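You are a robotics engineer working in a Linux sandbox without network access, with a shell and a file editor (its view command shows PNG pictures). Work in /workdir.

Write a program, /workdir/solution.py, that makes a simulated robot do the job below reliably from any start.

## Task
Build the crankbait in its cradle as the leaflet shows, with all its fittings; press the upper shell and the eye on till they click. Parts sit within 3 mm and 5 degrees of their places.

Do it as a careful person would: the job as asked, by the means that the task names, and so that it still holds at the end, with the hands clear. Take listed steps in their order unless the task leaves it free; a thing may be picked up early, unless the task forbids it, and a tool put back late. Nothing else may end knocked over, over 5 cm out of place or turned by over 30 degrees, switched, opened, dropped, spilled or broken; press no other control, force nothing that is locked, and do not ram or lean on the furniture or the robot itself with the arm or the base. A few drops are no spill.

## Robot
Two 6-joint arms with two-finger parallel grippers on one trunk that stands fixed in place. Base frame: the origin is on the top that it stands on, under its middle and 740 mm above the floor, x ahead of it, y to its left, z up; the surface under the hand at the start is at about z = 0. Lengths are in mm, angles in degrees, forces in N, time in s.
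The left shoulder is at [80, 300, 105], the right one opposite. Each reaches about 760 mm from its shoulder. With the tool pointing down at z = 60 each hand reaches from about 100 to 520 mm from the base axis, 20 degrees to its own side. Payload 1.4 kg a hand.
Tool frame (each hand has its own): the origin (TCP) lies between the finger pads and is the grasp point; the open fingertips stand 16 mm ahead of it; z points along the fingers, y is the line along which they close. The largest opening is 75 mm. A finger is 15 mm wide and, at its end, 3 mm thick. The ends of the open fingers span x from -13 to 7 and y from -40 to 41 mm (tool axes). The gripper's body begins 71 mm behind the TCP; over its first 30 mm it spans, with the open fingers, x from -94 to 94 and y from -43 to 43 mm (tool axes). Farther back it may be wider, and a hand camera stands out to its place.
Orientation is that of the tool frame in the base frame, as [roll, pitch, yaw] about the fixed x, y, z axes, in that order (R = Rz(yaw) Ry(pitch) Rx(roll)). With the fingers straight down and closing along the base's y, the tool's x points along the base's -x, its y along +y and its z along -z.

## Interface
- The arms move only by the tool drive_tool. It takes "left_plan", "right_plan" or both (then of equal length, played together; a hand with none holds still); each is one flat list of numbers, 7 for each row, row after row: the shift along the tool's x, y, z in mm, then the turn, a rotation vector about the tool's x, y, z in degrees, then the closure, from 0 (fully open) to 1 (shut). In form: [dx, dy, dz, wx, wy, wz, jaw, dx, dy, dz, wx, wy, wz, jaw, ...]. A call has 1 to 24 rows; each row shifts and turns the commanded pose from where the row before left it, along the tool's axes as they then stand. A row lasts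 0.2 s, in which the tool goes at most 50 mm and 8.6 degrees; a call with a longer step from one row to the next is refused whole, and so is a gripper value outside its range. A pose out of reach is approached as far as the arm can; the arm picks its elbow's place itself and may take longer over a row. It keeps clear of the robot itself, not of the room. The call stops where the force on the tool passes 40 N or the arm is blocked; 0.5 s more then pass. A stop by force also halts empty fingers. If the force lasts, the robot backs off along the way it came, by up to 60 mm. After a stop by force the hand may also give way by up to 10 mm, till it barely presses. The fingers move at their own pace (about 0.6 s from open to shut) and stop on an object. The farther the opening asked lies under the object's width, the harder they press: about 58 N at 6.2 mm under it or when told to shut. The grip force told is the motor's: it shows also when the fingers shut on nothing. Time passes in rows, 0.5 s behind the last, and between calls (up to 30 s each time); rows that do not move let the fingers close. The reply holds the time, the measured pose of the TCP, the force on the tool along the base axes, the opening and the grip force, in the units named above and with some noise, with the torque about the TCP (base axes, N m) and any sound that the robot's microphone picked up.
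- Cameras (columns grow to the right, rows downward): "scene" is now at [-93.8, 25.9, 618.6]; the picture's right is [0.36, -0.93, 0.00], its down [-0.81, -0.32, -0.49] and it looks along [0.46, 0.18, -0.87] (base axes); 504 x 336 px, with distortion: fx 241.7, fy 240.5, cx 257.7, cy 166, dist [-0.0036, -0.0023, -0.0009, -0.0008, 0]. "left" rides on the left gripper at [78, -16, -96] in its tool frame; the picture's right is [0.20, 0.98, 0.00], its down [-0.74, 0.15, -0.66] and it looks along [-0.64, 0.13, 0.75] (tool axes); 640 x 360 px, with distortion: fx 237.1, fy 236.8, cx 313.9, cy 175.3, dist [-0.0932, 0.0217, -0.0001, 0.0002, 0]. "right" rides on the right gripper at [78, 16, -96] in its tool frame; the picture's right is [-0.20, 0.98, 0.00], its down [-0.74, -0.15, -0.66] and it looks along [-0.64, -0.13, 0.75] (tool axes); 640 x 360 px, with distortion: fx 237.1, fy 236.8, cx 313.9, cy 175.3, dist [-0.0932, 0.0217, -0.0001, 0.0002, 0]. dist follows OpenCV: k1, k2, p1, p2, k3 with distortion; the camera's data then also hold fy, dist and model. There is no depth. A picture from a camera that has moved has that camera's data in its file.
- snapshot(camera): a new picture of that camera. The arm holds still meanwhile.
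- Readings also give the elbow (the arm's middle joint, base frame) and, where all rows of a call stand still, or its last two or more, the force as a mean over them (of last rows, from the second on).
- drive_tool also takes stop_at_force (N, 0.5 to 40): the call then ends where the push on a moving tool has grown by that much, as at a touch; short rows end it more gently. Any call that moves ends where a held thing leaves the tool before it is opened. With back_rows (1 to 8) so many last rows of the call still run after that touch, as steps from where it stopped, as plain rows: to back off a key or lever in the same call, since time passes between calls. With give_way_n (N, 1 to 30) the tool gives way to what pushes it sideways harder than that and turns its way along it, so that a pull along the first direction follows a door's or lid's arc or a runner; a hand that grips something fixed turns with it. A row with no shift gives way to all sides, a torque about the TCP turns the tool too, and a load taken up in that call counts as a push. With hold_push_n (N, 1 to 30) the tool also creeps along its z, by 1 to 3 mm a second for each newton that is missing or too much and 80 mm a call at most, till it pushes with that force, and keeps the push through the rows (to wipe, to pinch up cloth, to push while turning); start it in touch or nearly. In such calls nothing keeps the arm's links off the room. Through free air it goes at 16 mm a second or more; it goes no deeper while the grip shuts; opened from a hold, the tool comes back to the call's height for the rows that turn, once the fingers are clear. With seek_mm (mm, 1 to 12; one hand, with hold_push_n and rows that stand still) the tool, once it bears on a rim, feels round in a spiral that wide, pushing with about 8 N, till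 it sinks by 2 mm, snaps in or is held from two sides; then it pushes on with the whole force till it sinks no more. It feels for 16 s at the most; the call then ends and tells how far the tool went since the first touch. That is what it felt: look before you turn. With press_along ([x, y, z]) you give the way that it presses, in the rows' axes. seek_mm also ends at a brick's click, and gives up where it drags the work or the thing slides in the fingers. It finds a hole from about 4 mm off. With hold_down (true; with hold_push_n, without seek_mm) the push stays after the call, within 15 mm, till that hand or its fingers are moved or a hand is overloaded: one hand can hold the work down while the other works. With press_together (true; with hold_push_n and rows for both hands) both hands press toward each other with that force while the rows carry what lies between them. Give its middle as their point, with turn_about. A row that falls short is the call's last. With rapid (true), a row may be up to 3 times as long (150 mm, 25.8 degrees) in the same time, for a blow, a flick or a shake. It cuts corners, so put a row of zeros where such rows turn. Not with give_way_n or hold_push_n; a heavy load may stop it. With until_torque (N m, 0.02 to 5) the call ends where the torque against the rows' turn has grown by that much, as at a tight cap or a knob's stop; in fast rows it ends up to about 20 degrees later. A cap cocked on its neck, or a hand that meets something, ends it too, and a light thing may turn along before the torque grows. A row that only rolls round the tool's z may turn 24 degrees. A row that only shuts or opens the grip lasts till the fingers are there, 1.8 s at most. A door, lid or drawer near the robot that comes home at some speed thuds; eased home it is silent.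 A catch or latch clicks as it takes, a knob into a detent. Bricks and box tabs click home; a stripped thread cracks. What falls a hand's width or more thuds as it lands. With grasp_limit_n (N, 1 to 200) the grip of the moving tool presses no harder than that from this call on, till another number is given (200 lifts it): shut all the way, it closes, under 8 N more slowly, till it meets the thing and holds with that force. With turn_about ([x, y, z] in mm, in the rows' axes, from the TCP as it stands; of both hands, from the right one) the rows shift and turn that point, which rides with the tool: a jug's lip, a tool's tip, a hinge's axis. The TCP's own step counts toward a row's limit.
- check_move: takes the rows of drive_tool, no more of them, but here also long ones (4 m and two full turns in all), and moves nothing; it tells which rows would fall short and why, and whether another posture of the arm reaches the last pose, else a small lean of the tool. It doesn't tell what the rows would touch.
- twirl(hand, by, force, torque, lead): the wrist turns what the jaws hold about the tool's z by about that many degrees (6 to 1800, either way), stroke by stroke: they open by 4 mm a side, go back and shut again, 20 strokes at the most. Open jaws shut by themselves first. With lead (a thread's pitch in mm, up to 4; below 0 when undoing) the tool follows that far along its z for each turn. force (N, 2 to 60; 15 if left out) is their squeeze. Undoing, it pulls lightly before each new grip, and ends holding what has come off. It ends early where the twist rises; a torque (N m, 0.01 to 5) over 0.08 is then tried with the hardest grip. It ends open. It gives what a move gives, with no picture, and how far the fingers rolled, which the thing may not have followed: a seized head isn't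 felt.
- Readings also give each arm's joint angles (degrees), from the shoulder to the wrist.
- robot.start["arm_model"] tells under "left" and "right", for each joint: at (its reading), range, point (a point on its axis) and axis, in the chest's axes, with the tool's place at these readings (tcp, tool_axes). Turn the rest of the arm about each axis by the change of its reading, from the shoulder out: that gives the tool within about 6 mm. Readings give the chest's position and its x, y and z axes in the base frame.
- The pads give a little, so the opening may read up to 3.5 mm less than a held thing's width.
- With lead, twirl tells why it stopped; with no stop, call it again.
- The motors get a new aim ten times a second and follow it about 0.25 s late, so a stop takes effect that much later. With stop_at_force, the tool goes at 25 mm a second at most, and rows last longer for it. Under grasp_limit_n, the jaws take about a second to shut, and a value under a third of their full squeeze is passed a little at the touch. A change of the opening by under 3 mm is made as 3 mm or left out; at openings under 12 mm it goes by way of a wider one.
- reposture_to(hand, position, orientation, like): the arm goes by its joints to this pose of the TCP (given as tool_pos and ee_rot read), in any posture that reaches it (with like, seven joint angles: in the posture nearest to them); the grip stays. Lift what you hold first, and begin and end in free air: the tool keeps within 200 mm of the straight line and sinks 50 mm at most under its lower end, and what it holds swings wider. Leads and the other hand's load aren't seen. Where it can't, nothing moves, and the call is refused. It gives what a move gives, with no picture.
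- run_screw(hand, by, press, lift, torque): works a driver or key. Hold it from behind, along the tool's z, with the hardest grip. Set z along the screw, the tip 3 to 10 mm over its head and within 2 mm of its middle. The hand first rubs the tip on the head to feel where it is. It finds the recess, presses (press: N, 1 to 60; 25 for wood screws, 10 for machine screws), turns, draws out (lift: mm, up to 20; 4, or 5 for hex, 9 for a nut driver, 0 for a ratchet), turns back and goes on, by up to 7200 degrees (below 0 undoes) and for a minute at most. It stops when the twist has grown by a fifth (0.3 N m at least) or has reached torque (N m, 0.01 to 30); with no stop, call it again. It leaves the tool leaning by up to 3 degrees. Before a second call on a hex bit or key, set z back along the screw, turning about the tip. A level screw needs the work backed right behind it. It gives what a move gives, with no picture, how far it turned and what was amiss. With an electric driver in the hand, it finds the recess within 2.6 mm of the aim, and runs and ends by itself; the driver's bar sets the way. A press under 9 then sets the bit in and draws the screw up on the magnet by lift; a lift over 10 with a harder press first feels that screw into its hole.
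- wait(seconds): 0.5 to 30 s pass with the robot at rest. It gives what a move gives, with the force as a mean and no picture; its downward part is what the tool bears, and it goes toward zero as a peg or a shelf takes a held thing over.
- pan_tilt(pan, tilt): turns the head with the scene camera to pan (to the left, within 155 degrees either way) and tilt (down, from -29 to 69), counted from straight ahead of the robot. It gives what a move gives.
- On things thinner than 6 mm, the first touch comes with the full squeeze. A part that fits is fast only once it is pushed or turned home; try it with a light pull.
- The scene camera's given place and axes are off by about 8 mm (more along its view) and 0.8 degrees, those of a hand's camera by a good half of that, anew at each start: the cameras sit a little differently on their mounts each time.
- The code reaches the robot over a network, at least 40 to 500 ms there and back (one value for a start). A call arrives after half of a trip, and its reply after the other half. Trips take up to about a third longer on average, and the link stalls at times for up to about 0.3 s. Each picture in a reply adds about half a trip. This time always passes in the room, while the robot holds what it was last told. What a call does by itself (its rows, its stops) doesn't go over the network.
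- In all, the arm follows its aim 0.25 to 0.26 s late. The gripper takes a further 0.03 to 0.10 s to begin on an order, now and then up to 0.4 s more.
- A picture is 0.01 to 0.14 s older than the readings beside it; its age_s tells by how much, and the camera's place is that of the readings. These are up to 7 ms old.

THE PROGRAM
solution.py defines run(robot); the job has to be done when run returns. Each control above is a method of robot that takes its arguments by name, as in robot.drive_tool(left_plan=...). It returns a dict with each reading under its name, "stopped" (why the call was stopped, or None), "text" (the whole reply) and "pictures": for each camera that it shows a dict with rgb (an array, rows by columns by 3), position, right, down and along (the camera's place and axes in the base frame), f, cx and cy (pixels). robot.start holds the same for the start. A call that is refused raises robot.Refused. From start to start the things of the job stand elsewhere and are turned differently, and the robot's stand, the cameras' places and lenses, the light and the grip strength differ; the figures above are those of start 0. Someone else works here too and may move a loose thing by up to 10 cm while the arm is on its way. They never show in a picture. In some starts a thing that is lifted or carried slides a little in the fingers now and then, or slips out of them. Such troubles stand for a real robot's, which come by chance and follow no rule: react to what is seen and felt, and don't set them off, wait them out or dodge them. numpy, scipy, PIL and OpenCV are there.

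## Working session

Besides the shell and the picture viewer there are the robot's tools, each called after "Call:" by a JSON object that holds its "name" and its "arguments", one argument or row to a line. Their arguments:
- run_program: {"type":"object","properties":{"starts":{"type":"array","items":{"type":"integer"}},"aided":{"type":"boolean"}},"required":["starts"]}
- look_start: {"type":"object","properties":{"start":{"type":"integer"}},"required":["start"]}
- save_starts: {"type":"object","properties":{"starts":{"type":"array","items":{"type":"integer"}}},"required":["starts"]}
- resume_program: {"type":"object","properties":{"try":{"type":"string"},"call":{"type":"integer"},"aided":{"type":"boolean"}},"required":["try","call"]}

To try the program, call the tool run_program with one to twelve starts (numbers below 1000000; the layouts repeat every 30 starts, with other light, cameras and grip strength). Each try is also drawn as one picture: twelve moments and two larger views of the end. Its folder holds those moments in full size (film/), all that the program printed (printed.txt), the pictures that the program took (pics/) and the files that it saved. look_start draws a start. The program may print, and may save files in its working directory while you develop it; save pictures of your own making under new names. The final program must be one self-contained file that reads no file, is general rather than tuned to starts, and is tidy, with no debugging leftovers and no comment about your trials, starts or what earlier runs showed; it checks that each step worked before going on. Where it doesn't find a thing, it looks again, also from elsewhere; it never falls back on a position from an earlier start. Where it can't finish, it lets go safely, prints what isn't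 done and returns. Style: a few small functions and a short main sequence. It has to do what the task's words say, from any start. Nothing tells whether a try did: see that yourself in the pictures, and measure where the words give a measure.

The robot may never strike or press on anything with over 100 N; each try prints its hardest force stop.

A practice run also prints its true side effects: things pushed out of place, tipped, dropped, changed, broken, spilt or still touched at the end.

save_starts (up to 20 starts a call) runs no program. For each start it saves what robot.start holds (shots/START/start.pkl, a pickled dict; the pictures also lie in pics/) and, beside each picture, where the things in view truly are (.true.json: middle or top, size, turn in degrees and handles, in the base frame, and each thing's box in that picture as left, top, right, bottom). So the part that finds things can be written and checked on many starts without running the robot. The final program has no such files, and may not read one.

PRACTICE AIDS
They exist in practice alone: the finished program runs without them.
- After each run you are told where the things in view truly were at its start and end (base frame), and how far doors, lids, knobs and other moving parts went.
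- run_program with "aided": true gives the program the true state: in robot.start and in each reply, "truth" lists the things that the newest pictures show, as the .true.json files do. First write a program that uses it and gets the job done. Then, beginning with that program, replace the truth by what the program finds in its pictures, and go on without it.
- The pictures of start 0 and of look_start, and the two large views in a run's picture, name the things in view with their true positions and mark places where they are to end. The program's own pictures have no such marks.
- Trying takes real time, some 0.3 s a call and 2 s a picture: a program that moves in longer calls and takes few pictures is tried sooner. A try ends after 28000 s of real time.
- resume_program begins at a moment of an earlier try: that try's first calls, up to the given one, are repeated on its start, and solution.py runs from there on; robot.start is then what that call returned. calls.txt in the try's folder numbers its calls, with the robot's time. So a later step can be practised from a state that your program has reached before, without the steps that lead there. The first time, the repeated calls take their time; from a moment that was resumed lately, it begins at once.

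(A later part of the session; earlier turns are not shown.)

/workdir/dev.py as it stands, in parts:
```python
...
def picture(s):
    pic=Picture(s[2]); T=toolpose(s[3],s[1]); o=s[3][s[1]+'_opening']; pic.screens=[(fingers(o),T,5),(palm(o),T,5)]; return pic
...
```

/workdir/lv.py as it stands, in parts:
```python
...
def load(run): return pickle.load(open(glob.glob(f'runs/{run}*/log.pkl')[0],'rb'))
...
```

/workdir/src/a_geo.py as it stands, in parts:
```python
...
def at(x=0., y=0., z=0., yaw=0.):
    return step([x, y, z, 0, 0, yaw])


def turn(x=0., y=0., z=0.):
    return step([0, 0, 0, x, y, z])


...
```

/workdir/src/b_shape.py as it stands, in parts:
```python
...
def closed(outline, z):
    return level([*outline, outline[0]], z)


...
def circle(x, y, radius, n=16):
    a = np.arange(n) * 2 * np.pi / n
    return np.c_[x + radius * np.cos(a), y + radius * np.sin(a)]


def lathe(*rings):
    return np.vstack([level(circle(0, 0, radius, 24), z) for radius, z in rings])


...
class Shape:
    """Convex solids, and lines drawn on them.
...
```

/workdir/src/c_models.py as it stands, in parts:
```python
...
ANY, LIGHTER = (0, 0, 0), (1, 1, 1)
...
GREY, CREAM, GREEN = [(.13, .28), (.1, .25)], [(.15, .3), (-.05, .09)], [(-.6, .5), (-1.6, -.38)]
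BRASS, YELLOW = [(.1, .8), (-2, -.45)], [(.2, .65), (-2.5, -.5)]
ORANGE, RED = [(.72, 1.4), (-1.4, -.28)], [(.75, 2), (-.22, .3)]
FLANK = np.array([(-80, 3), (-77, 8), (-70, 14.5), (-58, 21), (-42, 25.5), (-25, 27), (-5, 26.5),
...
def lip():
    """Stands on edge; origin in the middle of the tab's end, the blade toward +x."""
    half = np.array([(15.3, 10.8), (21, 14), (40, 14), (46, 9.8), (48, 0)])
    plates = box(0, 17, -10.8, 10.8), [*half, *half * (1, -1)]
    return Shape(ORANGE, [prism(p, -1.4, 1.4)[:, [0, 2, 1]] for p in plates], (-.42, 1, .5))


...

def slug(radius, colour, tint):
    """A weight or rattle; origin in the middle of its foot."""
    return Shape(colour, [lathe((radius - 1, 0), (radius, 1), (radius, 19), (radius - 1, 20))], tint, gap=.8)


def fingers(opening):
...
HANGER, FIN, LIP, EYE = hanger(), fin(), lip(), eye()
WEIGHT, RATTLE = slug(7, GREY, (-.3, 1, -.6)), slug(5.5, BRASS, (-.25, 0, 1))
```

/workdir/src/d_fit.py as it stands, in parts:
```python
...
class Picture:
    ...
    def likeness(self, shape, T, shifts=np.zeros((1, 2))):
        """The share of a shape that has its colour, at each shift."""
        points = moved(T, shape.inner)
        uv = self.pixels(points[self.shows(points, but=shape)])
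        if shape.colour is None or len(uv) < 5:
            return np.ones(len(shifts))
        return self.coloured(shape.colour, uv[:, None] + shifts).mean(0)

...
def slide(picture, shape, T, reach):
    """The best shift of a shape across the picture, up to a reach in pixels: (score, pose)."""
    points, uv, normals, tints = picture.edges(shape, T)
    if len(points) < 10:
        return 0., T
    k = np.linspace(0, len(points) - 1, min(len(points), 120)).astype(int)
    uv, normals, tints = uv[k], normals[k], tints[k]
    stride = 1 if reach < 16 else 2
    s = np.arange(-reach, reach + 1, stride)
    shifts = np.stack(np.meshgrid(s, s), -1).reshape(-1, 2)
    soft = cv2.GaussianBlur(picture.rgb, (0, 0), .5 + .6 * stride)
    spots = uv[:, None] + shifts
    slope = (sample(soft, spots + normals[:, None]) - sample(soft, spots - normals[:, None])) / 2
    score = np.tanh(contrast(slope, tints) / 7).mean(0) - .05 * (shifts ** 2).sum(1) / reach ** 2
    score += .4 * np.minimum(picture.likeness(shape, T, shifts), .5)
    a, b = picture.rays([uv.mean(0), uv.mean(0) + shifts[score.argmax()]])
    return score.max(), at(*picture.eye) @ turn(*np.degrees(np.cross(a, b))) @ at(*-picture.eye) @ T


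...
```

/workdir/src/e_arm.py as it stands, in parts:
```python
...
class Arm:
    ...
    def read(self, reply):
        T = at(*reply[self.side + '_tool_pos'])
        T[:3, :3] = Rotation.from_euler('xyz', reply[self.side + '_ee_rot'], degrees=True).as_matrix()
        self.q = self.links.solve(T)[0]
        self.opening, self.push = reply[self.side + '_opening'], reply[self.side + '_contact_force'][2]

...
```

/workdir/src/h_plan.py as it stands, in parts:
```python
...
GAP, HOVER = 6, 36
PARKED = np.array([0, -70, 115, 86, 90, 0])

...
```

```bash
cd /workdir && cat x_common.py x_truth.py x4.py lv.py dev.py p2.py
```

```text
import pickle, time, traceback
np.set_printoptions(precision=2,suppress=True,linewidth=200)
LOG=[]; TAG=['']
class Spy:
    """counts calls, keeps texts and truth"""
    def __init__(s,robot,n=0): s.robot,s.start,s.n,s.truth,s.Refused=robot,robot.start,n,[],robot.Refused
    def __getattr__(s,name):
        if name.startswith('__'): raise AttributeError(name)
        def call(**kw):
            r=getattr(s.robot,name)(**kw); s.n+=1
            if name=='snapshot': s.truth=r.get('truth') or []
            else: s.last=r
            LOG.append(dict(kind=name,n=s.n,tag=TAG[0],kw=kw,r={k:v for k,v in r.items() if k not in('pictures','truth')}))
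            if r.get('stopped') or 'click' in r['text'] or 'thud' in r['text']: print('  #%d'%s.n,TAG[0],r.get('stopped'),[l for l in r['text'].split('\n') if 'click' in l or 'thud' in l])
            return r
        return call
_look=Bench.look
def _logged(bench,arm):
    p=_look(bench,arm); import sys
    e=dict(kind='look',n=bench.robot.n,tag=TAG[0],where=sys._getframe(1).f_code.co_name+str(sys._getframe(1).f_lineno)+'<'+sys._getframe(2).f_code.co_name,side=arm.side,rgb=p.rgb.astype(np.uint8),cal=(p.focal,p.centre,p.lens),camera=p.camera,tool=arm.T,q=arm.q,aim=arm.aim+arm.trim,opening=arm.opening,push=arm.push,
        T={t.name:t.T for t in bench.known()},seen=[t.name for t in bench.things if t.seen and isinstance(t.anchor,Mark)],truth=bench.robot.truth,fits=[])
    LOG.append(e); p.entry=e; return p
Bench.look=_logged
_locate=locate
def locate(picture,shape,guesses,cov,*a,**k):
    f=_locate(picture,shape,guesses,cov,*a,**k)
    if hasattr(picture,'entry'): picture.entry['fits'].append(([k for k,v in globals().items() if v is shape][:1],f.T,f.score,f.count,guesses[0]))
    return f
def dump(): pickle.dump(LOG,open('log.pkl','wb'))
def checkpoint(bench,name):
    spy=bench.robot; bench.robot=None
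    for a in bench.arms: a.robot=None
    shapes={id(v):k for k,v in globals().items() if isinstance(v,Shape)}
    class P(pickle.Pickler):
        def persistent_id(s,o):
            if isinstance(o,Shape): return shapes.get(id(o))
            if isinstance(o,type) and globals().get(o.__name__) is o and o.__module__==Shape.__module__: return o.__name__
    with open(f'ck_{spy.n}.pkl','wb') as f: P(f).dump(bench)
    bench.robot=spy
    for a in bench.arms: a.robot=spy
    print('checkpoint',spy.n,name,'t=%.0f'%spy.last['clock'])
def restore(robot,data,n):
    import io,zlib,base64
    class U(pickle.Unpickler):
        def persistent_load(s,k): return globals()[k]
    bench=U(io.BytesIO(zlib.decompress(base64.b64decode(data)))).load(); bench.robot=Spy(robot,n); bench.robot.last=robot.start
    for a in bench.arms: a.robot=bench.robot
    return bench
NAMES={'lower shell':'lower lure shell','upper shell':'upper lure shell','weight':'ballast weight','rattle':'rattle capsule','hanger':'hook hanger','lip':'diving lip','fin':'tail fin','eye':'lure eye'}
def set_truth(b,things):
    by={}
    for t in things:
        if not any(norm(np.subtract(t['centre'],u['centre']))<3 for u in by.get(t['name'],[])): by.setdefault(t['name'],[]).append(t)
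    c=by['lure cradle'][0]; b.mark(b.cradle,at(*c['centre'][:2],0,c['yaw'])@at(-12))
    c=by['lure fittings board'][0]; b.mark(b.board,at(*c['centre'][:2],0,c['yaw']))
    for p in b.parts:
        if p.on_board is not None: p.put(b.board.T@p.on_board,b.board); continue
        L=by.get(NAMES.get(p.name) or NAMES[p.name[:-2]],[])
        if not L: continue
        t=L.pop(0); c=t['centre']
        if p.slug: p.put(at(*c,t['yaw'])@turn(y=90 if t['tilt']>45 else 0)@at(z=-10))
        else: p.put(at(*c,t['yaw'])@at(z=4.5 if p.shape is LOWER else -7))
    g=np.stack(np.mgrid[:CELLS[0],:CELLS[1]],-1)+CORNER
    for t in by.get('leaflet',[]):
        l=moved(inv(at(*t['centre'][:2],0,t['yaw'])),np.dstack([g,0*g[...,0]]))
        b.clutter=np.maximum(b.clutter,np.clip(3*np.minimum(210-abs(l[...,0]),l[...,1]+96),0,300)).astype(np.float32)
    for t in by.get('lure shell board',[]):
        l=moved(inv(at(*t['centre'][:2],0,t['yaw'])),np.dstack([g,0*g[...,0]]))
        b.clutter=np.maximum(b.clutter,18*((abs(l[...,0])<93)&(abs(l[...,1])<103))).astype(np.float32)
    for t in by.get('blue t-shirt',[]):
        b.clutter=np.maximum(b.clutter,np.clip(3*(115-norm(g-t['centre'][:2],axis=-1)),0,110)).astype(np.float32)
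    for y in(300,-300): b.clutter=np.maximum(b.clutter,np.clip(3*(85-norm(g-(40,y),axis=-1)),0,150)).astype(np.float32)
def run(robot):
  try:
    robot=Spy(robot); b=Bench(robot); set_truth(b,robot.start['truth'])
    for arm in b.arms: calibrate(b,arm)
    for arm in b.arms:
        c=b.cradle.T[:3,3]; view(b,c,300,[arm]); print(arm.side,[(t.name,t.seen) for t in b.things[:2]]); p=view(b,c,200,[arm],arm.T[:3,3]); print([(t.name,t.seen) for t in b.things[:2]])
    for p in b.parts:
        TAG[0]=p.name; checkpoint(b,p.name)
        if p.shell:
            pic=view(b,p.T[:3,3],220); f=locate(pic,p.shape,[p.T@turn(x,0,0) for x in(-15,0,15)],spread(10,10,10,10,10,10),30); print(f.score); p.put(f.T)
        for k in range(2):
            try:
                if not p.placed: pick(b,p); place(b,p)
            except Trouble as e:
                print(e); arm=[a for a in b.arms if not a.parked][0]; arm.set_jaws(arm.opening+12); arm.load=None; p.put(p.T); arm.move(at(z=20)@arm.T)
        print(p.name,unstep(inv(p.goal)@p.T))
        if p.name in('upper shell','eye'):
            arm=[a for a in b.arms if not a.parked][0]; arm.set_jaws(0,30)
            for x in((0,-45,50) if p.shell else (0,)):
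                P=moved(p.T,[x,0,14 if p.shell else 8]); R=hand(0,0,0,np.degrees(np.arctan2(*(P-arm.links.points[0])[1::-1])),0); T=at(*P)@R@at(-1.25,0,-16)
                travel(b,arm,at(z=25)@T); b.look(arm); arm.move(at(z=3)@T)
                for f in (10,20,28):
                    r=robot.drive_tool(**{arm.side+'_plan':[0,0,0,0,0,0,1]*8},hold_push_n=f); arm.read(r); print(x,f,(arm.T[:3,3]-T[:3,3]),arm.push,r['text'][-200:] if x==0 else '')
                    if 'click' in r['text']: break
                arm.aim=arm.q; arm.move(at(z=25)@T); print('after',(arm.T[:3,3]-T[:3,3]))
                if 'click' in r['text']: break
  except Exception: traceback.print_exc()
  finally: dump()
"""lv.py run [first_call last_call] : list looks; with v: montage of crops about the fingertips; f: full frames"""
from dev import *
SH={'cradle':CRADLE,'board':BOARD,'lower':LOWER,'upper':UPPER,'weight':WEIGHT,'rattle':RATTLE,'hanger':HANGER,'lip':LIP,'fin':FIN,'eye':EYE}
exec(open('x_truth.py').read())
def load(run): return pickle.load(open(glob.glob(f'runs/{run}*/log.pkl')[0],'rb'))
def pic_of(e):
    p=Picture(dict(rgb=e['rgb'],f=e['cal'][0][0],fy=e['cal'][0][1],cx=e['cal'][1][0],cy=e['cal'][1][1],dist=e['cal'][2],right=[1,0,0],down=[0,1,0],along=[0,0,1],position=[0,0,0]),e['camera'])
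    p.screens=[(fingers(e['opening']),e['tool'],1),(palm(e['opening']),e['tool'],3)]+[(SH[k.split()[0]],T,-1 if 'shell' in k else .5) for k,T in e['T'].items()]
    return p
def truth_of(e,name,near):
    n=NAMES.get(name) or NAMES.get(name[:-2]); L=[t for t in e['truth'] if t['name']==n]
    return min(L,key=lambda t:norm(t['centre']-near)) if L else None
if __name__=='__main__':
    L=load(sys.argv[1]); a,b=int(sys.argv[2]),int(sys.argv[3]); mode=sys.argv[4] if len(sys.argv)>4 else ''; ims=[]
    for e in L:
        if not a<=e['n']<=b: continue
        if e['kind']!='look':
            if 'c' in mode and e['kind']!='snapshot':
                r=e['r']; side='left' if 'left_plan' in e['kw'] else 'right'; print('     #%d'%e['n'],e['kind'],side,len(e['kw'].get(side+'_plan',[]))//7,'t',r['clock'],r[side+'_tool_pos'],'F',r[side+'_contact_force'],'open',r[side+'_opening'],r[side+'_grasp_force'],r['stopped'] or '')
            continue
        fits=[f for f in e['fits'] if f[0] and f[0][0].lower()==e['tag'].split(' ')[0]]; txt=''
        if fits:
            f=fits[-1]; t=truth_of(e,e['tag'],f[1][:3,3]); txt='fit %s y%.1f t%.1f s%.2f n%d'%(f[1][:3,3].round(1),yaw_of(f[1]),tilt_of(f[1]),f[2],f[3])
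            if t: txt+=' true %s y%d t%d'%([int(x) for x in t['centre']],t['yaw'],t['tilt'])
        if 'q' not in mode: print('#%d'%e['n'],e['tag'],e['where'],e['side'][0],'tip',moved(e['tool'],[1,0,16]).round(1),'o%.1f F%.1f'%(e['opening'],e['push']),''.join(s[0] for s in e['seen']),txt)
        if 'v' in mode or 'f' in mode:
            p=pic_of(e); last={}
            for f in e['fits']:
                if f[0] and f[2]>.2: last[f[0][0]]=f[1]
            items=[(globals()[k],T) for k,T in last.items()] if 'n' not in mode else []
            if 'f' in mode: im=draw(p,items,1)
            else:
                c=p.pixels(fits[-1][1][:3,3]) if fits and 'p' in mode else p.pixels(moved(e['tool'],[0,0,22])); im=draw(p,items,1 if 'w' in mode else 2,(c,*((400,280) if 'w' in mode else (200,140))),.8)
            cv2.putText(im,'%d %s'%(e['n'],e['where'].split('<')[0]),(3,14),0,.5,(0,255,255),1); ims.append(im)
    if ims:
        if os.path.exists('v/a.png'): os.remove('v/a.png')
        mont(ims,'v/a.png',2 if 'f' in mode else 4 if len(ims)>6 else 3)
import glob,pickle,sys,os
for _f in sorted(glob.glob('/workdir/src/[a-y]_*.py')): exec(compile(open(_f).read(),_f,'exec'))
from ld import snaps
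from scipy.optimize import least_squares
from mont import mont
np.set_printoptions(precision=2,suppress=True,linewidth=160)
def draw(pic,items,scale=2,crop=None,gamma=1,dots=True):
    im=(255*(pic.rgb/255)**gamma).astype(np.uint8)[...,::-1]
    im=cv2.resize(np.ascontiguousarray(im),None,fx=scale,fy=scale,interpolation=cv2.INTER_CUBIC)
    for k,(shape,T) in enumerate(items):
        _,uv,n,t=pic.edges(shape,T)
        if len(uv)==0: continue
        off,tr=find_edges(pic,uv,n,t,1.5)
        for u,o,w in zip(uv,off,tr):
            q=((u+.5)*scale-.5)
            cv2.circle(im,(int(q[0]*16),int(q[1]*16)),10,(255,80,0) if w>.3 and abs(o)<.6 else (255,0,255),-1,cv2.LINE_AA,4)
    if crop is not None:
        c,w,h=crop; im=cv2.getRectSubPix(im,(int(w*scale),int(h*scale)),(float(round(c[0]*scale)),float(round(c[1]*scale))))
    return np.ascontiguousarray(im[::-1,::-1])
def adjust(views,build,par,sig,Ts,covs,rounds=(3,2,1.5,1.5),mask=None):
    """views: list of lists of (pic,key); build(par,key)->Shape. Joint GN over poses and shape parameters."""
    par=np.array(par,float); par0=par.copy(); sig=np.array(sig,float); Ts=list(Ts); T0=list(Ts); n=len(par); free=np.nonzero(sig>0)[0]
    for reach in rounds:
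        cache={}
        def sh(j,key):
            if (j,key) not in cache:
                q=par.copy()
                if j>=0: q[j]+=.02
                cache[j,key]=build(q,key)
            return cache[j,key]
        rows=[];miss=[];tr=[]
        for i,V in enumerate(views):
            for pic,key in V:
                T=Ts[i]; pts,uv,nn,t=pic.edges(sh(-1,key),T)
                if mask is not None: k=mask(pic,pts,uv,nn); pts,uv,nn,t=pts[k],uv[k],nn[k],t[k]
                if not len(pts): continue
                o,w=find_edges(pic,uv,nn,t,reach); J=np.zeros((len(pts),len(free)+6*len(Ts)))
                for a,d in enumerate(.01*np.eye(6)): J[:,len(free)+6*i+a]=((pic.pixels(moved(T@step(d),pts))-uv)*nn).sum(1)/.01
                for a,j in enumerate(free):
                    p2=sh(j,key).edges(moved(inv(T),pic.eye))[0]; D=norm(pts[:,None]-p2[None],axis=2); k=D.argmin(1)
                    J[:,a]=np.where(D.min(1)<.07,((pic.pixels(moved(T,p2[k]))-uv)*nn).sum(1)/.02,0)
                rows.append(J);miss.append(o);tr.append(w)
        J=np.vstack(rows);miss=np.concatenate(miss);tr=np.concatenate(tr)
        from scipy.linalg import block_diag
        F=block_diag(np.diag(1/sig[free]**2),*[np.linalg.inv(c) for c in covs]); off=np.concatenate([(par-par0)[free]]+[unstep(inv(a)@b) for a,b in zip(T0,Ts)]); ch=np.zeros(len(off))
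        for width in np.geomspace(reach,max(.3,reach/5),5):
            w=tr/(1+((miss-J@ch)/width)**2)**2/.16; H=J.T@(w[:,None]*J)+F; ch=np.linalg.solve(H,J.T@(w*miss)-F@off)
        par[free]+=ch[:len(free)]; Ts=[T@step(ch[len(free)+6*i:][:6]) for i,T in enumerate(Ts)]
    print('median res %.3f n %d'%(np.median(abs(miss-J@ch)[tr>.3]),len(miss)),'sd',np.sqrt(np.diag(np.linalg.inv(H))[:len(free)]))
    return par,Ts
def toolpose(r,side):
    T=at(*r[side+'_tool_pos']); T[:3,:3]=Rotation.from_euler('xyz',r[side+'_ee_rot'],degrees=True).as_matrix(); return T
def placed(shape,T):
    s=Shape(shape.colour,[moved(T,x) for x in shape.solids],shape.tint,gap=shape.gap); s.marks=[(moved(T,p),w@T[:3,:3].T,t) for p,w,t in shape.marks]; return s
def picture(s):
    pic=Picture(s[2]); T=toolpose(s[3],s[1]); o=s[3][s[1]+'_opening']; pic.screens=[(fingers(o),T,5),(palm(o),T,5)]; return pic
import json
def layout(s):
    T={}
    for cam in('scene','left','right'):
        got={}
        for t in json.load(open(f'/workdir/shots/{s}/pics/000_{cam}.true.json'))['things']: got.setdefault(t['name'],[]).append(t)
        for k,v in got.items():
            for t in v:
                if not any(norm(np.subtract(t['centre'],u['centre']))<3 for u in T.get(k,[])): T.setdefault(k,[]).append(t)
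    return T
def flatpose(t,z=0): return at(*t['centre'][:2],z,t['yaw'])
STARTS=[s for s in range(30) if s!=20]
from dev import *
import time
class FakeRobot:
    def __init__(s,st): s.start=pickle.load(open(f'shots/{st}/start.pkl','rb'))
exec(open('x_truth.py').read())
def bench_of(st):
    b=Bench(FakeRobot(st)); set_truth(b,[t for v in layout(st).values() for t in v]); return b
def lean_of(T): return np.degrees(np.arcsin(T[2,0]*-1))
if __name__=='__main__':
  for st in [int(a) for a in sys.argv[1:]] or STARTS:
    b=bench_of(st); line='%2d'%st; t=time.time()
    for p in b.parts:
        if p.offset is None: line+=' %s:?'%p.name[:1]
        else:
          txt=''
          for k in range(3):
            try: arm,g,s,e,seat=route(b,p)
            except Trouble: txt+='XXX'; break
            txt+='%s%d/%d'%(arm.side[0].upper(),lean_of(s@g.T),lean_of(e@g.T))
            if seat: break
            txt+='>(%d,%d)'%tuple(e[:2,3]); p.put(at(*e[:2,3],-p.foot,yaw_of(e)))
          line+=' %s:%s'%(p.name[:2],txt)
        p.put(p.goal)
    print(line,'%.0fs'%(time.time()-t),flush=True)
```

View /workdir/start0/pics/000_scene.png

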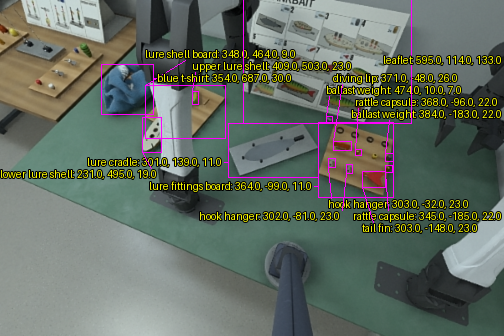

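```bash
cd /workdir && python3 lv.py 013 1 30 f | head -30; cat runs/013_start9/printed.txt | head -40; cat shots/9/pics/000_scene.true.json | head -40
```

```text
#15  view1003<run l tip [290.9 116.4 160.3] o25.0 F0.4 c 
#17  view1003<run l tip [279.7  88.6  67. ] o25.0 F-0.2 c 
#20  view1003<run r tip [320.6  22.1 159. ] o25.0 F-1.0 c 
#22  view1003<run r tip [289.6  62.7  70.8] o25.0 F1.8 cb 
#25 lower shell view1003<run l tip [237.2 297.4 104.9] o25.0 F0.2 c fit [240.7 296.   14. ] y113.6 t0.4 s0.99 n482 true [236, 297, 10] y113 t0
#28 lower shell pick1026<run l tip [246.3 279.4  42.8] o65.9 F0.6  fit [241.1 297.2  13.6] y113.8 t0.3 s1.00 n405 true [236, 297, 10] y113 t0
#30 lower shell pick1029<run l tip [247.1 280.3  23.5] o65.9 F-1.1  fit [241.  296.5  13.7] y113.6 t0.5 s1.00 n373 true [236, 297, 10] y113 t0
fingers left 0.62 [-5.33  3.97  6.63  0.14  0.41  0.17]
fingers right 0.69 [ 1.71 -0.42  6.16  0.28  0.13  0.2 ]
left [('cradle', np.True_), ('board', False)]
[('cradle', np.True_), ('board', False)]
right [('cradle', np.True_), ('board', False)]
[('cradle', np.True_), ('board', np.True_)]
checkpoint 22 lower shell t=32
0.9946857986608246
lower shell [-0.45 -0.73  0.    0.    0.   -0.23]
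checkpoint 45 weight 1 t=81
the weight 1 is not where it was
the weight 1 is not where it was
weight 1 [373.01  -2.4  -14.     0.     0.   -34.68]
checkpoint 56 weight 2 t=101
the weight 2 is not where it was
the weight 2 is not where it was
weight 2 [399.5  -40.08 -14.     0.     0.   -51.68]
checkpoint 66 rattle 1 t=114
rattle 1 [-0.45 -0.03  0.43 -0.73  0.75  0.27]
checkpoint 88 rattle 2 t=155
rattle 2 [-0.76  0.26  0.31  0.18  0.16 -0.4 ]
checkpoint 110 hanger 1 t=201
hanger 1 [ 0.84  0.03 -0.58 -2.74 -0.35 -1.5 ]
checkpoint 132 hanger 2 t=244
hanger 2 [-0.68 -0.02 -0.66 -2.15  0.26  0.69]
checkpoint 155 lip t=291
lip [ 0.  0.  0.  0.  0. -0.]
checkpoint 179 fin t=348
fin [ 0.2  -0.25  0.01  0.68  2.14 -0.11]
checkpoint 203 upper shell t=408
Traceback (most recent call last):
  File "solution.py", line 1172, in run
    pic=view(b,p.T[:3,3],220); f=locate(pic,p.shape,[p.T@turn(x,0,0) for x in(-15,0,15)],spread(10,10,10,10,10,10),30); print(f.score); p.put(f.T)
  File "solution.py", line 1002, in view
    travel(bench, arm, T)
    ~~~~~~^^^^^^^^^^^^^^^
  File "solution.py", line 982, in travel
    park(bench, bench.arms[arm is bench.arms[0]])
    ~~~~^^^^^^^^^^^^^^^^^^^^^^^^^^^^^^^^^^^^^^^^^
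  File "solution.py", line 976, in park
{"time_s": 0.0, "things": [{"name": "lure cradle", "centre": [290.0, 66.0, 11.0], "size": [250.0, 100.0, 21.0], "yaw": -57.0, "tilt": 0, "foot_top_z": [0.0, 21.0], "box": [205, 179, 300, 240]}, {"name": "lower lure shell", "centre": [236.0, 297.0, 10.0], "size": [160.0, 54.0, 19.0], "yaw": 113.0, "tilt": 0, "foot_top_z": [0.0, 19.0], "box": [135, 201, 196, 224]}, {"name": "ballast weight", "centre": [475.0, -212.0, 10.0], "size": [14.0, 14.0, 20.0], "yaw": -122.0, "tilt": 0, "foot_top_z": [0.0, 20.0], "box": [345, 163, 351, 170]}, {"name": "rattle capsule", "centre": [398.0, -287.0, 10.0], "size": [11.0, 11.0, 20.0], "yaw": 119.0, "tilt": 0, "foot_top_z": [0.0, 20.0], "box": [372, 186, 379, 193]}, {"name": "hook hanger", "centre": [228.0, -161.0, 23.0], "size": [16.0, 26.0, 2.0], "yaw": -73.0, "tilt": 0, "foot_top_z": [22.0, 25.0], "box": [333, 229, 341, 240]}, {"name": "ballast weight", "centre": [470.0, -274.0, 10.0], "size": [14.0, 14.0, 20.0], "yaw": -154.0, "tilt": 0, "foot_top_z": [0.0, 20.0], "box": [365, 167, 371, 174]}, {"name": "rattle capsule", "centre": [336.0, -194.0, 22.0], "size": [11.0, 11.0, 20.0], "yaw": 28.0, "tilt": 0, "foot_top_z": [12.0, 32.0], "box": [344, 198, 350, 204]}, {"name": "hook hanger", "centre": [243.0, -208.0, 23.0], "size": [16.0, 26.0, 2.0], "yaw": -73.0, "tilt": 0, "foot_top_z": [22.0, 25.0], "box": [351, 227, 360, 238]}, {"name": "diving lip", "centre": [298.0, -155.0, 26.0], "size": [48.0, 3.0, 28.0], "yaw": -73.0, "tilt": 0, "foot_top_z": [12.0, 40.0], "box": [325, 207, 343, 214]}, {"name": "tail fin", "centre": [264.0, -272.0, 23.0], "size": [59.0, 44.0, 3.0], "yaw": -73.0, "tilt": 0, "foot_top_z": [22.0, 25.0], "box": [368, 218, 395, 235]}, {"name": "upper lure shell", "centre": [427.0, 348.0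, 25.0], "size": [160.0, 54.0, 14.0], "yaw": -88.0, "tilt": 0, "foot_top_z": [18.0, 32.0], "box": [146, 149, 197, 164]}, {"name": "lure eye", "centre": [330.0, -246.0, 22.0], "size": [12.0, 12.0, 8.0], "yaw": -73.0, "tilt": 0, "foot_top_z": [18.0, 26.0]}, {"name": "lure shell board", "centre": [377.0, 345.0, 9.0], "size": [180.0, 200.0, 18.0], "yaw": -87.0, "tilt": 0, "foot_top_z": [0.0, 18.0], "box": [129, 147, 203, 202]}, {"name": "lure fittings board", "centre": [307.0, -206.0, 11.0], "size": [180.0, 200.0, 22.0], "yaw": -73.0, "tilt": 0, "foot_top_z": [0.0, 22.0], "box": [309, 180, 399, 254]}, {"name": "blue t-shirt", "centre": [354.0, 587.0, 30.0], "corners": [[233.0, 582.0, 13.0], [374.0, 493.0, 2.0], [459.0, 619.0, 7.0], [395.0, 703.0, 10.0]], "top_z": 99.0, "own_corners": [[388.0, 700.0, 3.0], [296.0, 592.0, 2.0], [311.0, 578.0, 14.0], [429.0, 626.0, 1.0]], "lies_open": 0.19, "neck": [325.0, 524.0, 5.0], "box": [53, 153, 89, 201]}, {"name": "leaflet", "centre": [606.0, 44.0, 133.0], "size": [420.0, 193.0, 265.0], "yaw": -90.0, "tilt": 0, "foot_top_z": [0.0, 265.0], "box": [207, 50, 351, 159]}]}
```

View /workdir/v/a.png

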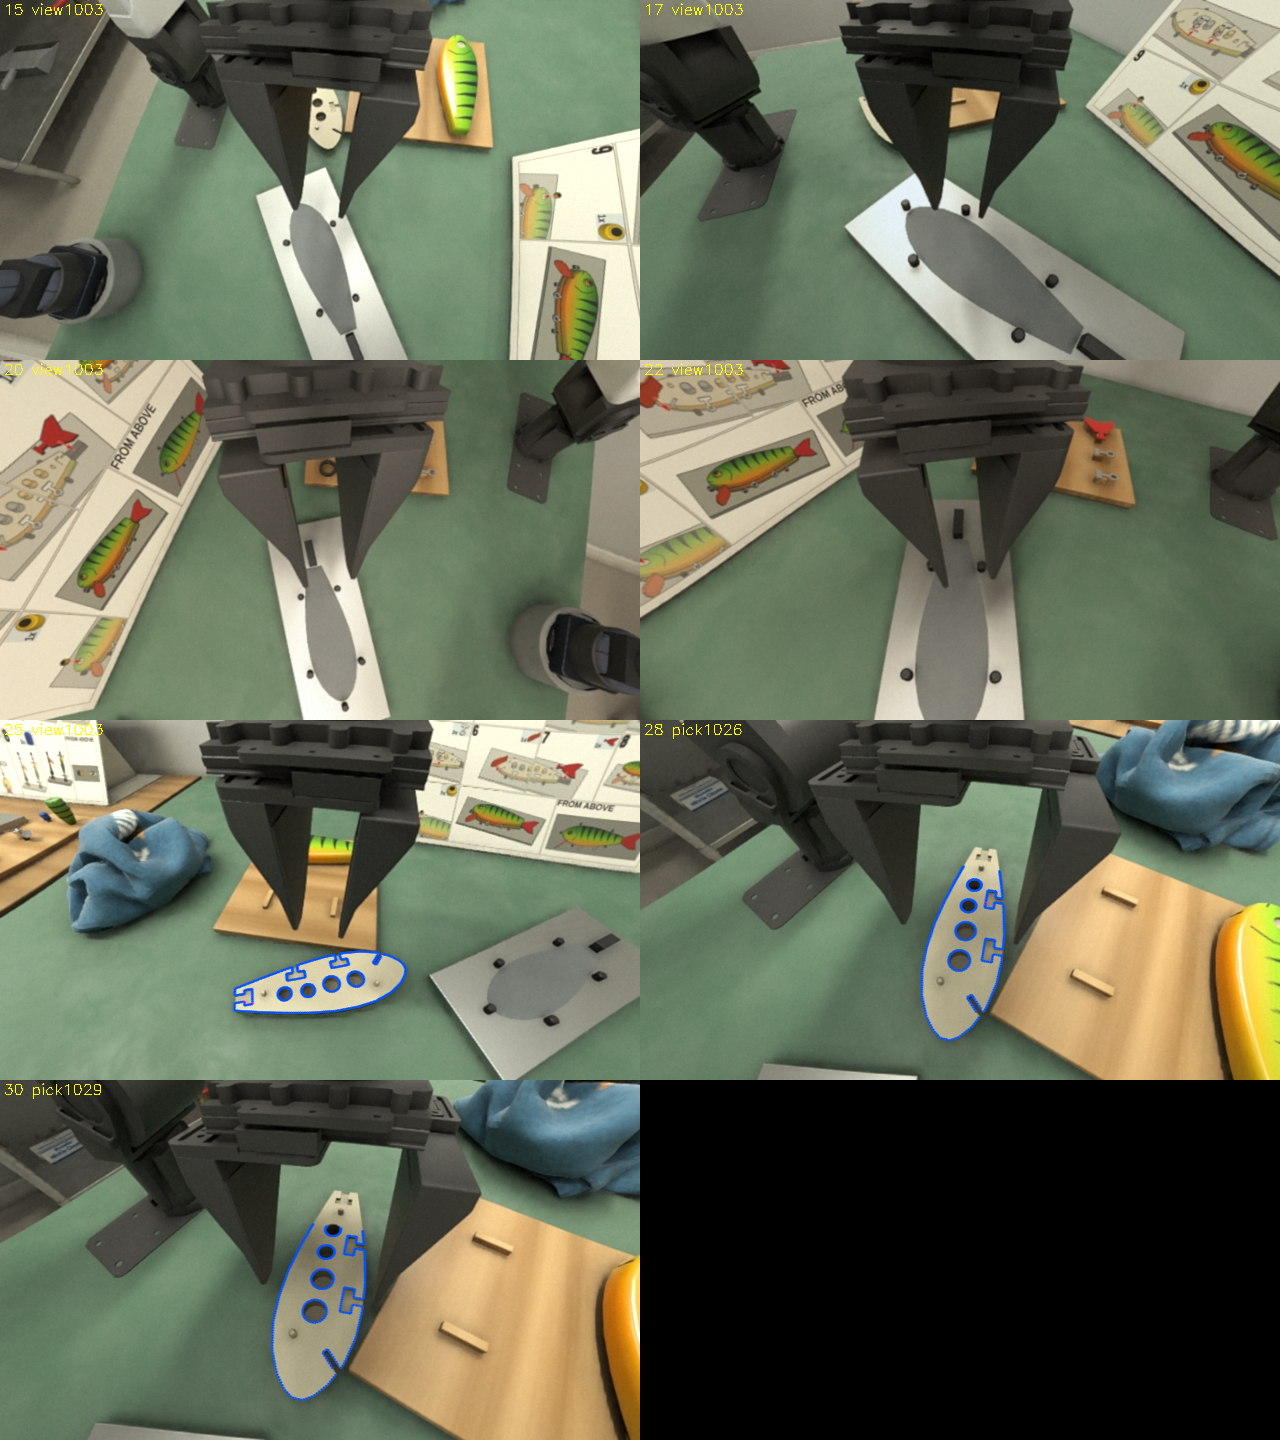

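```bash
cd /workdir && cat > t2.py <<'EOF'
from lv import *
L=load('013')
for e in L:
    if e['kind']=='look' and e['n']>44 and 'place' in e['where']:
        print(e['n'],e['tag'],e['where'],e['seen'],[(f[0],round(f[2],2),f[3]) for f in e['fits']])
EOF
python3 t2.py | cut -c1-220; cat c4.py
```

```text
45 lower shell place1070<run ['cradle', 'board'] [(['LOWER'], np.float64(0.93), 403)]
77 rattle 1 track1043<place ['cradle', 'lower shell'] [(['RATTLE'], np.float64(0.94), 26)]
79 rattle 1 track1043<place ['cradle', 'lower shell'] [(['RATTLE'], np.float64(0.98), 27)]
81 rattle 1 track1043<place ['cradle', 'lower shell'] [(['RATTLE'], np.float64(0.81), 32)]
83 rattle 1 track1043<place ['cradle', 'lower shell'] [(['RATTLE'], np.float64(0.87), 28)]
85 rattle 1 track1043<place ['cradle', 'lower shell'] [(['RATTLE'], np.float64(0.67), 10)]
88 rattle 1 place1070<run ['cradle', 'lower shell'] [(['RATTLE'], np.float64(0.85), 45)]
99 rattle 2 track1043<place ['cradle', 'lower shell'] [(['RATTLE'], np.float64(0.99), 31)]
101 rattle 2 track1043<place ['cradle', 'lower shell'] [(['RATTLE'], np.float64(0.84), 37)]
103 rattle 2 track1043<place ['lower shell'] [(['RATTLE'], np.float64(0.96), 39)]
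105 rattle 2 track1043<place ['cradle', 'lower shell'] [(['RATTLE'], np.float64(0.89), 36)]
107 rattle 2 track1043<place ['cradle', 'lower shell'] [(['RATTLE'], np.float64(0.76), 13)]
110 rattle 2 place1070<run ['cradle', 'lower shell'] [(['RATTLE'], np.float64(0.88), 52)]
121 hanger 1 track1043<place ['cradle', 'board', 'lower shell'] [(['HANGER'], np.float64(0.54), 91)]
123 hanger 1 track1043<place ['cradle', 'board', 'lower shell'] [(['HANGER'], np.float64(0.87), 93)]
125 hanger 1 track1043<place ['cradle', 'board', 'lower shell'] [(['HANGER'], np.float64(0.79), 93)]
127 hanger 1 track1043<place ['cradle', 'board', 'lower shell'] [(['HANGER'], np.float64(0.78), 92)]
129 hanger 1 track1043<place ['cradle', 'board', 'lower shell'] [(['HANGER'], np.float64(0.85), 95)]
132 hanger 1 place1070<run ['cradle', 'board', 'lower shell'] [(['HANGER'], np.float64(0.73), 166)]
144 hanger 2 track1043<place ['cradle', 'board', 'lower shell'] [(['HANGER'], np.float64(0.54), 73)]
146 hanger 2 track1043<place ['cradle', 'board', 'lower shell'] [(['HANGER'], np.float64(0.88), 74)]
148 hanger 2 track1043<place ['cradle', 'board', 'lower shell'] [(['HANGER'], np.float64(0.89), 74)]
150 hanger 2 track1043<place ['cradle', 'board', 'lower shell'] [(['HANGER'], np.float64(0.93), 74)]
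152 hanger 2 track1043<place ['cradle', 'board', 'lower shell'] [(['HANGER'], np.float64(0.86), 74)]
155 hanger 2 place1070<run ['cradle', 'board', 'lower shell'] [(['HANGER'], np.float64(0.8), 166)]
167 lip track1043<place ['cradle'] [(['LIP'], np.float64(0.0), 82)]
170 lip track1043<place ['cradle'] [(['LIP'], np.float64(0.0), 83)]
172 lip track1043<place ['cradle'] [(['LIP'], np.float64(0.0), 83)]
174 lip track1043<place ['cradle'] [(['LIP'], np.float64(0.0), 83)]
176 lip track1043<place ['cradle'] [(['LIP'], np.float64(0.56), 89)]
179 lip place1070<run ['cradle'] [(['LIP'], np.float64(0.0), 126)]
193 fin track1043<place ['cradle', 'board'] [(['FIN'], np.float64(0.91), 175)]
196 fin track1043<place ['cradle', 'board'] [(['FIN'], np.float64(0.76), 175)]
198 fin track1043<place ['cradle', 'board'] [(['FIN'], np.float64(0.76), 175)]
200 fin track1043<place ['cradle', 'board', 'lower shell'] [(['FIN'], np.float64(0.89), 138)]
203 fin place1070<run ['cradle', 'board'] [(['FIN'], np.float64(0.95), 175)]
from lv import *
def cases(name):
    out=[]
    for s in STARTS:
        d=pickle.load(open(f'shots/{s}/start.pkl','rb'))
        for cam in('left','right'):
            for t in json.load(open(f'shots/{s}/pics/000_{cam}.true.json'))['things']:
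                b=t.get('box')
                if t['name']!=name or not b: continue
                c=((b[0]+b[2])/2,(b[1]+b[3])/2)
                if not(15<c[0]<625 and 15<c[1]<345): continue
                p=Picture(d['pictures'][cam]); T=toolpose(d,cam); p.screens=[(fingers(75),T,4),(palm(75),T,5)]
                x=p.eye+p.rays([c])[0]*norm(t['centre']-p.eye)
                if not p.shows(x[None])[0]: continue
                out.append((p,at(*x,t['yaw'])@turn(y=90*(t['tilt']>45))@at(z=-10),'%d'%s))
    return out
if __name__=='__main__':
  C=cases('ballast weight')
  for run,ns in(('012',(49,51,54,71)),('013',(59,64))):
    for e in load(run):
        if e['kind']=='look' and e['n'] in ns: p=pic_of(e); p.screens=p.screens[:2]; C.append((p,at(5,3)@e['T'][e['tag']] if e['n']>55 else at(481,-210),'c%d'%e['n']))
  def W(tint,top,r=6):
    return Shape(GREY,[lathe((6,0),(7,1),(7,19),(6,20))],tint,[(closed(circle(0,0,r,24),20),top)] if top else [],gap=.8)
  V={'chroma':W((-.3,1,-.6),None),'any':W(ANY,None),'light':W(LIGHTER,None),'any+top':W(ANY,ANY),'light+dark':W(LIGHTER,(-1,-1,-1)),'lg+dark':W((0,1,-.3),(-.5,-.5,-1)),'any+dark':W(ANY,(-.5,-.5,-1),6.2),'any+dark6.5':W(ANY,(-.5,-.5,-1),6.5)}
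  ims=[]
  for k,sh in V.items():
    F=[locate(p,sh,[T],upright(T,6,6,3,2,2,8),14) for p,T,_ in C]; print('%-12s'%k,' '.join('%2d'%(99*f.score) for f in F))
    if k in sys.argv: ims+=[draw(p,[(sh,f.T)],4,(p.pixels(moved(T,[0,0,10])),40,40),.7) for f,(p,T,_) in zip(F,C)]
  if ims: mont(ims,'v/a.png',9)
```

```bash
cd /workdir && python3 - <<'EOF'
import re
def sub(f,a,b):
    s=open(f).read(); assert a in s,(f,a); open(f,'w').write(s.replace(a,b))
sub('src/c_models.py','''def slug(radius, colour, tint):
    """A weight or rattle; origin in the middle of its foot."""
    return Shape(colour, [lathe((radius - 1, 0), (radius, 1), (radius, 19), (radius - 1, 20))], tint, gap=.8)''',
'''def slug(radius, colour, tint):
    """A weight or rattle; origin in the middle of its foot."""
    rim = circle(0, 0, radius - .7, 24)
    ends = [(closed(rim, 20), (-.5, -.5, -1)), (closed(rim[::-1], 0), (-.5, -.5, -1))] if colour is GREY else []
    return Shape(colour, [lathe((radius - 1, 0), (radius, 1), (radius, 19), (radius - 1, 20))], tint, ends, .8)''')
sub('src/c_models.py','slug(7, GREY, (-.3, 1, -.6))','slug(7, GREY, ANY)')
sub('src/c_models.py','(-.42, 1, .5))','(-1, 1.2, -.3))')
sub('src/c_models.py','ORANGE, RED = [(.72, 1.4), (-1.4, -.28)]','ORANGE, RED = [(.5, 1.4), (-1.4, .05)]')
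sub('src/d_fit.py','score += .4 * np.minimum(picture.likeness(shape, T, shifts), .5)','score += .8 * np.minimum(picture.likeness(shape, T, shifts), .25)')
sub('src/h_plan.py','[0, -70, 115, 86, 90, 0]','[0, -70, 115, 78, 90, 0]')
sub('x_truth.py',"at(*c,t['yaw'])@turn(y=90 if","at(*c,t['yaw']+90)@turn(y=90 if")
EOF
python3 lv.py 013 156 179 vn; python3 - <<'EOF'
import os; os.rename('/workdir/v/a.png','/workdir/v/b.png')
EOF
python3 lv.py 013 156 179 c | cut -c1-200
```

```text
#158 lip pick1026<run r tip [ 301.8 -154.    63.2] o15.4 F1.8 b fit [ 300.7 -150.4   26. ] y-65.5 t0.2 s0.51 n76 true [298, -155, 26] y-73 t0
#160 lip pick1029<run r tip [ 309.3 -172.6   42. ] o15.4 F0.4 b fit [ 303.8 -145.4   25.9] y-73.2 t2.3 s0.30 n188 true [298, -155, 26] y-73 t0
#163 lip pick1034<run r tip [ 310.9 -172.4   23.9] o1.9 F0.4 b fit [ 302.4 -143.5   26. ] y-72.6 t7.4 s0.44 n147 true [297, -156, 26] y-70 t1
#167 lip track1043<place r tip [234.6 123.7  62.9] o1.6 F-0.8 c fit [261.2 117.3  64.8] y166.2 t1.8 s0.00 n82 true [247, 119, 65] y167 t1
#170 lip track1043<place r tip [232.  122.   37.1] o1.6 F-1.1 c fit [258.6 116.1  39.4] y167.1 t0.3 s0.00 n83 true [245, 118, 40] y167 t1
#172 lip track1043<place r tip [232.1 121.7  35.7] o1.6 F0.7 c fit [258.7 115.7  37.8] y166.8 t1.0 s0.00 n83 true [245, 117, 38] y167 t0
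#174 lip track1043<place r tip [232.2 121.5  35.5] o1.6 F1.1 c fit [258.8 114.8  36.8] y167.7 t5.6 s0.00 n83 true [245, 117, 38] y167 t1
#176 lip track1043<place r tip [234.5 121.5  35.2] o1.6 F3.9 c fit [259.2 117.6  38.3] y166.4 t13.9 s0.56 n89 true [247, 117, 38] y168 t3
#179 lip place1070<run r tip [232.  120.2  58.8] o13.4 F0.3 c fit [254.2 116.5  24.1] y159.7 t0.8 s0.00 n126 true [247, 118, 38] y168 t0
     #156 drive_tool right 1 t 294.1 [273.4, 30.4, 68.6] F [-0.1, 0.2, -1.2] open 15.4 0.1 
     #157 drive_tool right 15 t 298.0 [298.2, -160.9, 74.4] F [0.5, 0.2, 1.8] open 15.4 0.1 
#158 lip pick1026<run r tip [ 301.8 -154.    63.2] o15.4 F1.8 b fit [ 300.7 -150.4   26. ] y-65.5 t0.2 s0.51 n76 true [298, -155, 26] y-73 t0
     #159 drive_tool right 14 t 302.5 [304.6, -179.0, 54.5] F [0.2, 0.2, 0.4] open 15.4 0.0 
#160 lip pick1029<run r tip [ 309.3 -172.6   42. ] o15.4 F0.4 b fit [ 303.8 -145.4   25.9] y-73.2 t2.3 s0.30 n188 true [298, -155, 26] y-73 t0
     #161 drive_tool right 6 t 305.4 [303.8, -179.4, 36.5] F [-1.2, 0.0, 0.2] open 15.4 0.1 
     #162 drive_tool right 1 t 307.5 [305.1, -178.7, 36.3] F [-0.6, 0.0, 0.4] open 1.9 27.5 
#163 lip pick1034<run r tip [ 310.9 -172.4   23.9] o1.9 F0.4 b fit [ 302.4 -143.5   26. ] y-72.6 t7.4 s0.44 n147 true [297, -156, 26] y-70 t1
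     #164 drive_tool right 7 t 310.7 [307.0, -178.9, 72.1] F [-0.7, 0.5, -0.4] open 1.6 26.8 
     #165 drive_tool right 24 t 316.6 [295.4, -3.9, 86.9] F [-1.9, -4.0, -1.3] open 1.6 27.7 
     #166 drive_tool right 9 t 319.2 [232.9, 118.3, 79.1] F [-1.3, -6.4, -0.8] open 1.6 27.9 
#167 lip track1043<place r tip [234.6 123.7  62.9] o1.6 F-0.8 c fit [261.2 117.3  64.8] y166.2 t1.8 s0.00 n82 true [247, 119, 65] y167 t1
     #168 drive_tool right 14 t 324.6 [230.9, 117.9, 53.3] F [-0.6, 0.3, 0.6] open 1.6 27.1 
     #169 drive_tool right 12 t 327.8 [231.5, 117.1, 53.2] F [-0.2, -1.6, -1.1] open 1.6 27.1 
#170 lip track1043<place r tip [232.  122.   37.1] o1.6 F-1.1 c fit [258.6 116.1  39.4] y167.1 t0.3 s0.00 n83 true [245, 118, 40] y167 t1
     #171 drive_tool right 12 t 333.2 [231.3, 117.3, 52.2] F [-0.8, 2.6, 0.7] open 1.6 27.0 
#172 lip track1043<place r tip [232.1 121.7  35.7] o1.6 F0.7 c fit [258.7 115.7  37.8] y166.8 t1.0 s0.00 n83 true [245, 117, 38] y167 t0
     #173 drive_tool right 5 t 336.8 [231.2, 116.9, 51.5] F [-0.6, -1.8, 1.1] open 1.6 27.4 
#174 lip track1043<place r tip [232.2 121.5  35.5] o1.6 F1.1 c fit [258.8 114.8  36.8] y167.7 t5.6 s0.00 n83 true [245, 117, 38] y167 t1
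     #175 drive_tool right 13 t 342.6 [233.4, 116.0, 50.2] F [-1.2, -4.4, 3.9] open 1.6 27.2 
#176 lip track1043<place r tip [234.5 121.5  35.2] o1.6 F3.9 c fit [259.2 117.6  38.3] y166.4 t13.9 s0.56 n89 true [247, 117, 38] y168 t3
     #177 drive_tool right 1 t 346.1 [231.3, 115.3, 44.6] F [-0.7, 0.0, 0.9] open 13.4 0.0 
     #178 drive_tool right 7 t 348.2 [232.2, 115.2, 75.3] F [0.3, 2.1, 0.3] open 13.4 0.0 
#179 lip place1070<run r tip [232.  120.2  58.8] o13.4 F0.3 c fit [254.2 116.5  24.1] y159.7 t0.8 s0.00 n126 true [247, 118, 38] y168 t0
```

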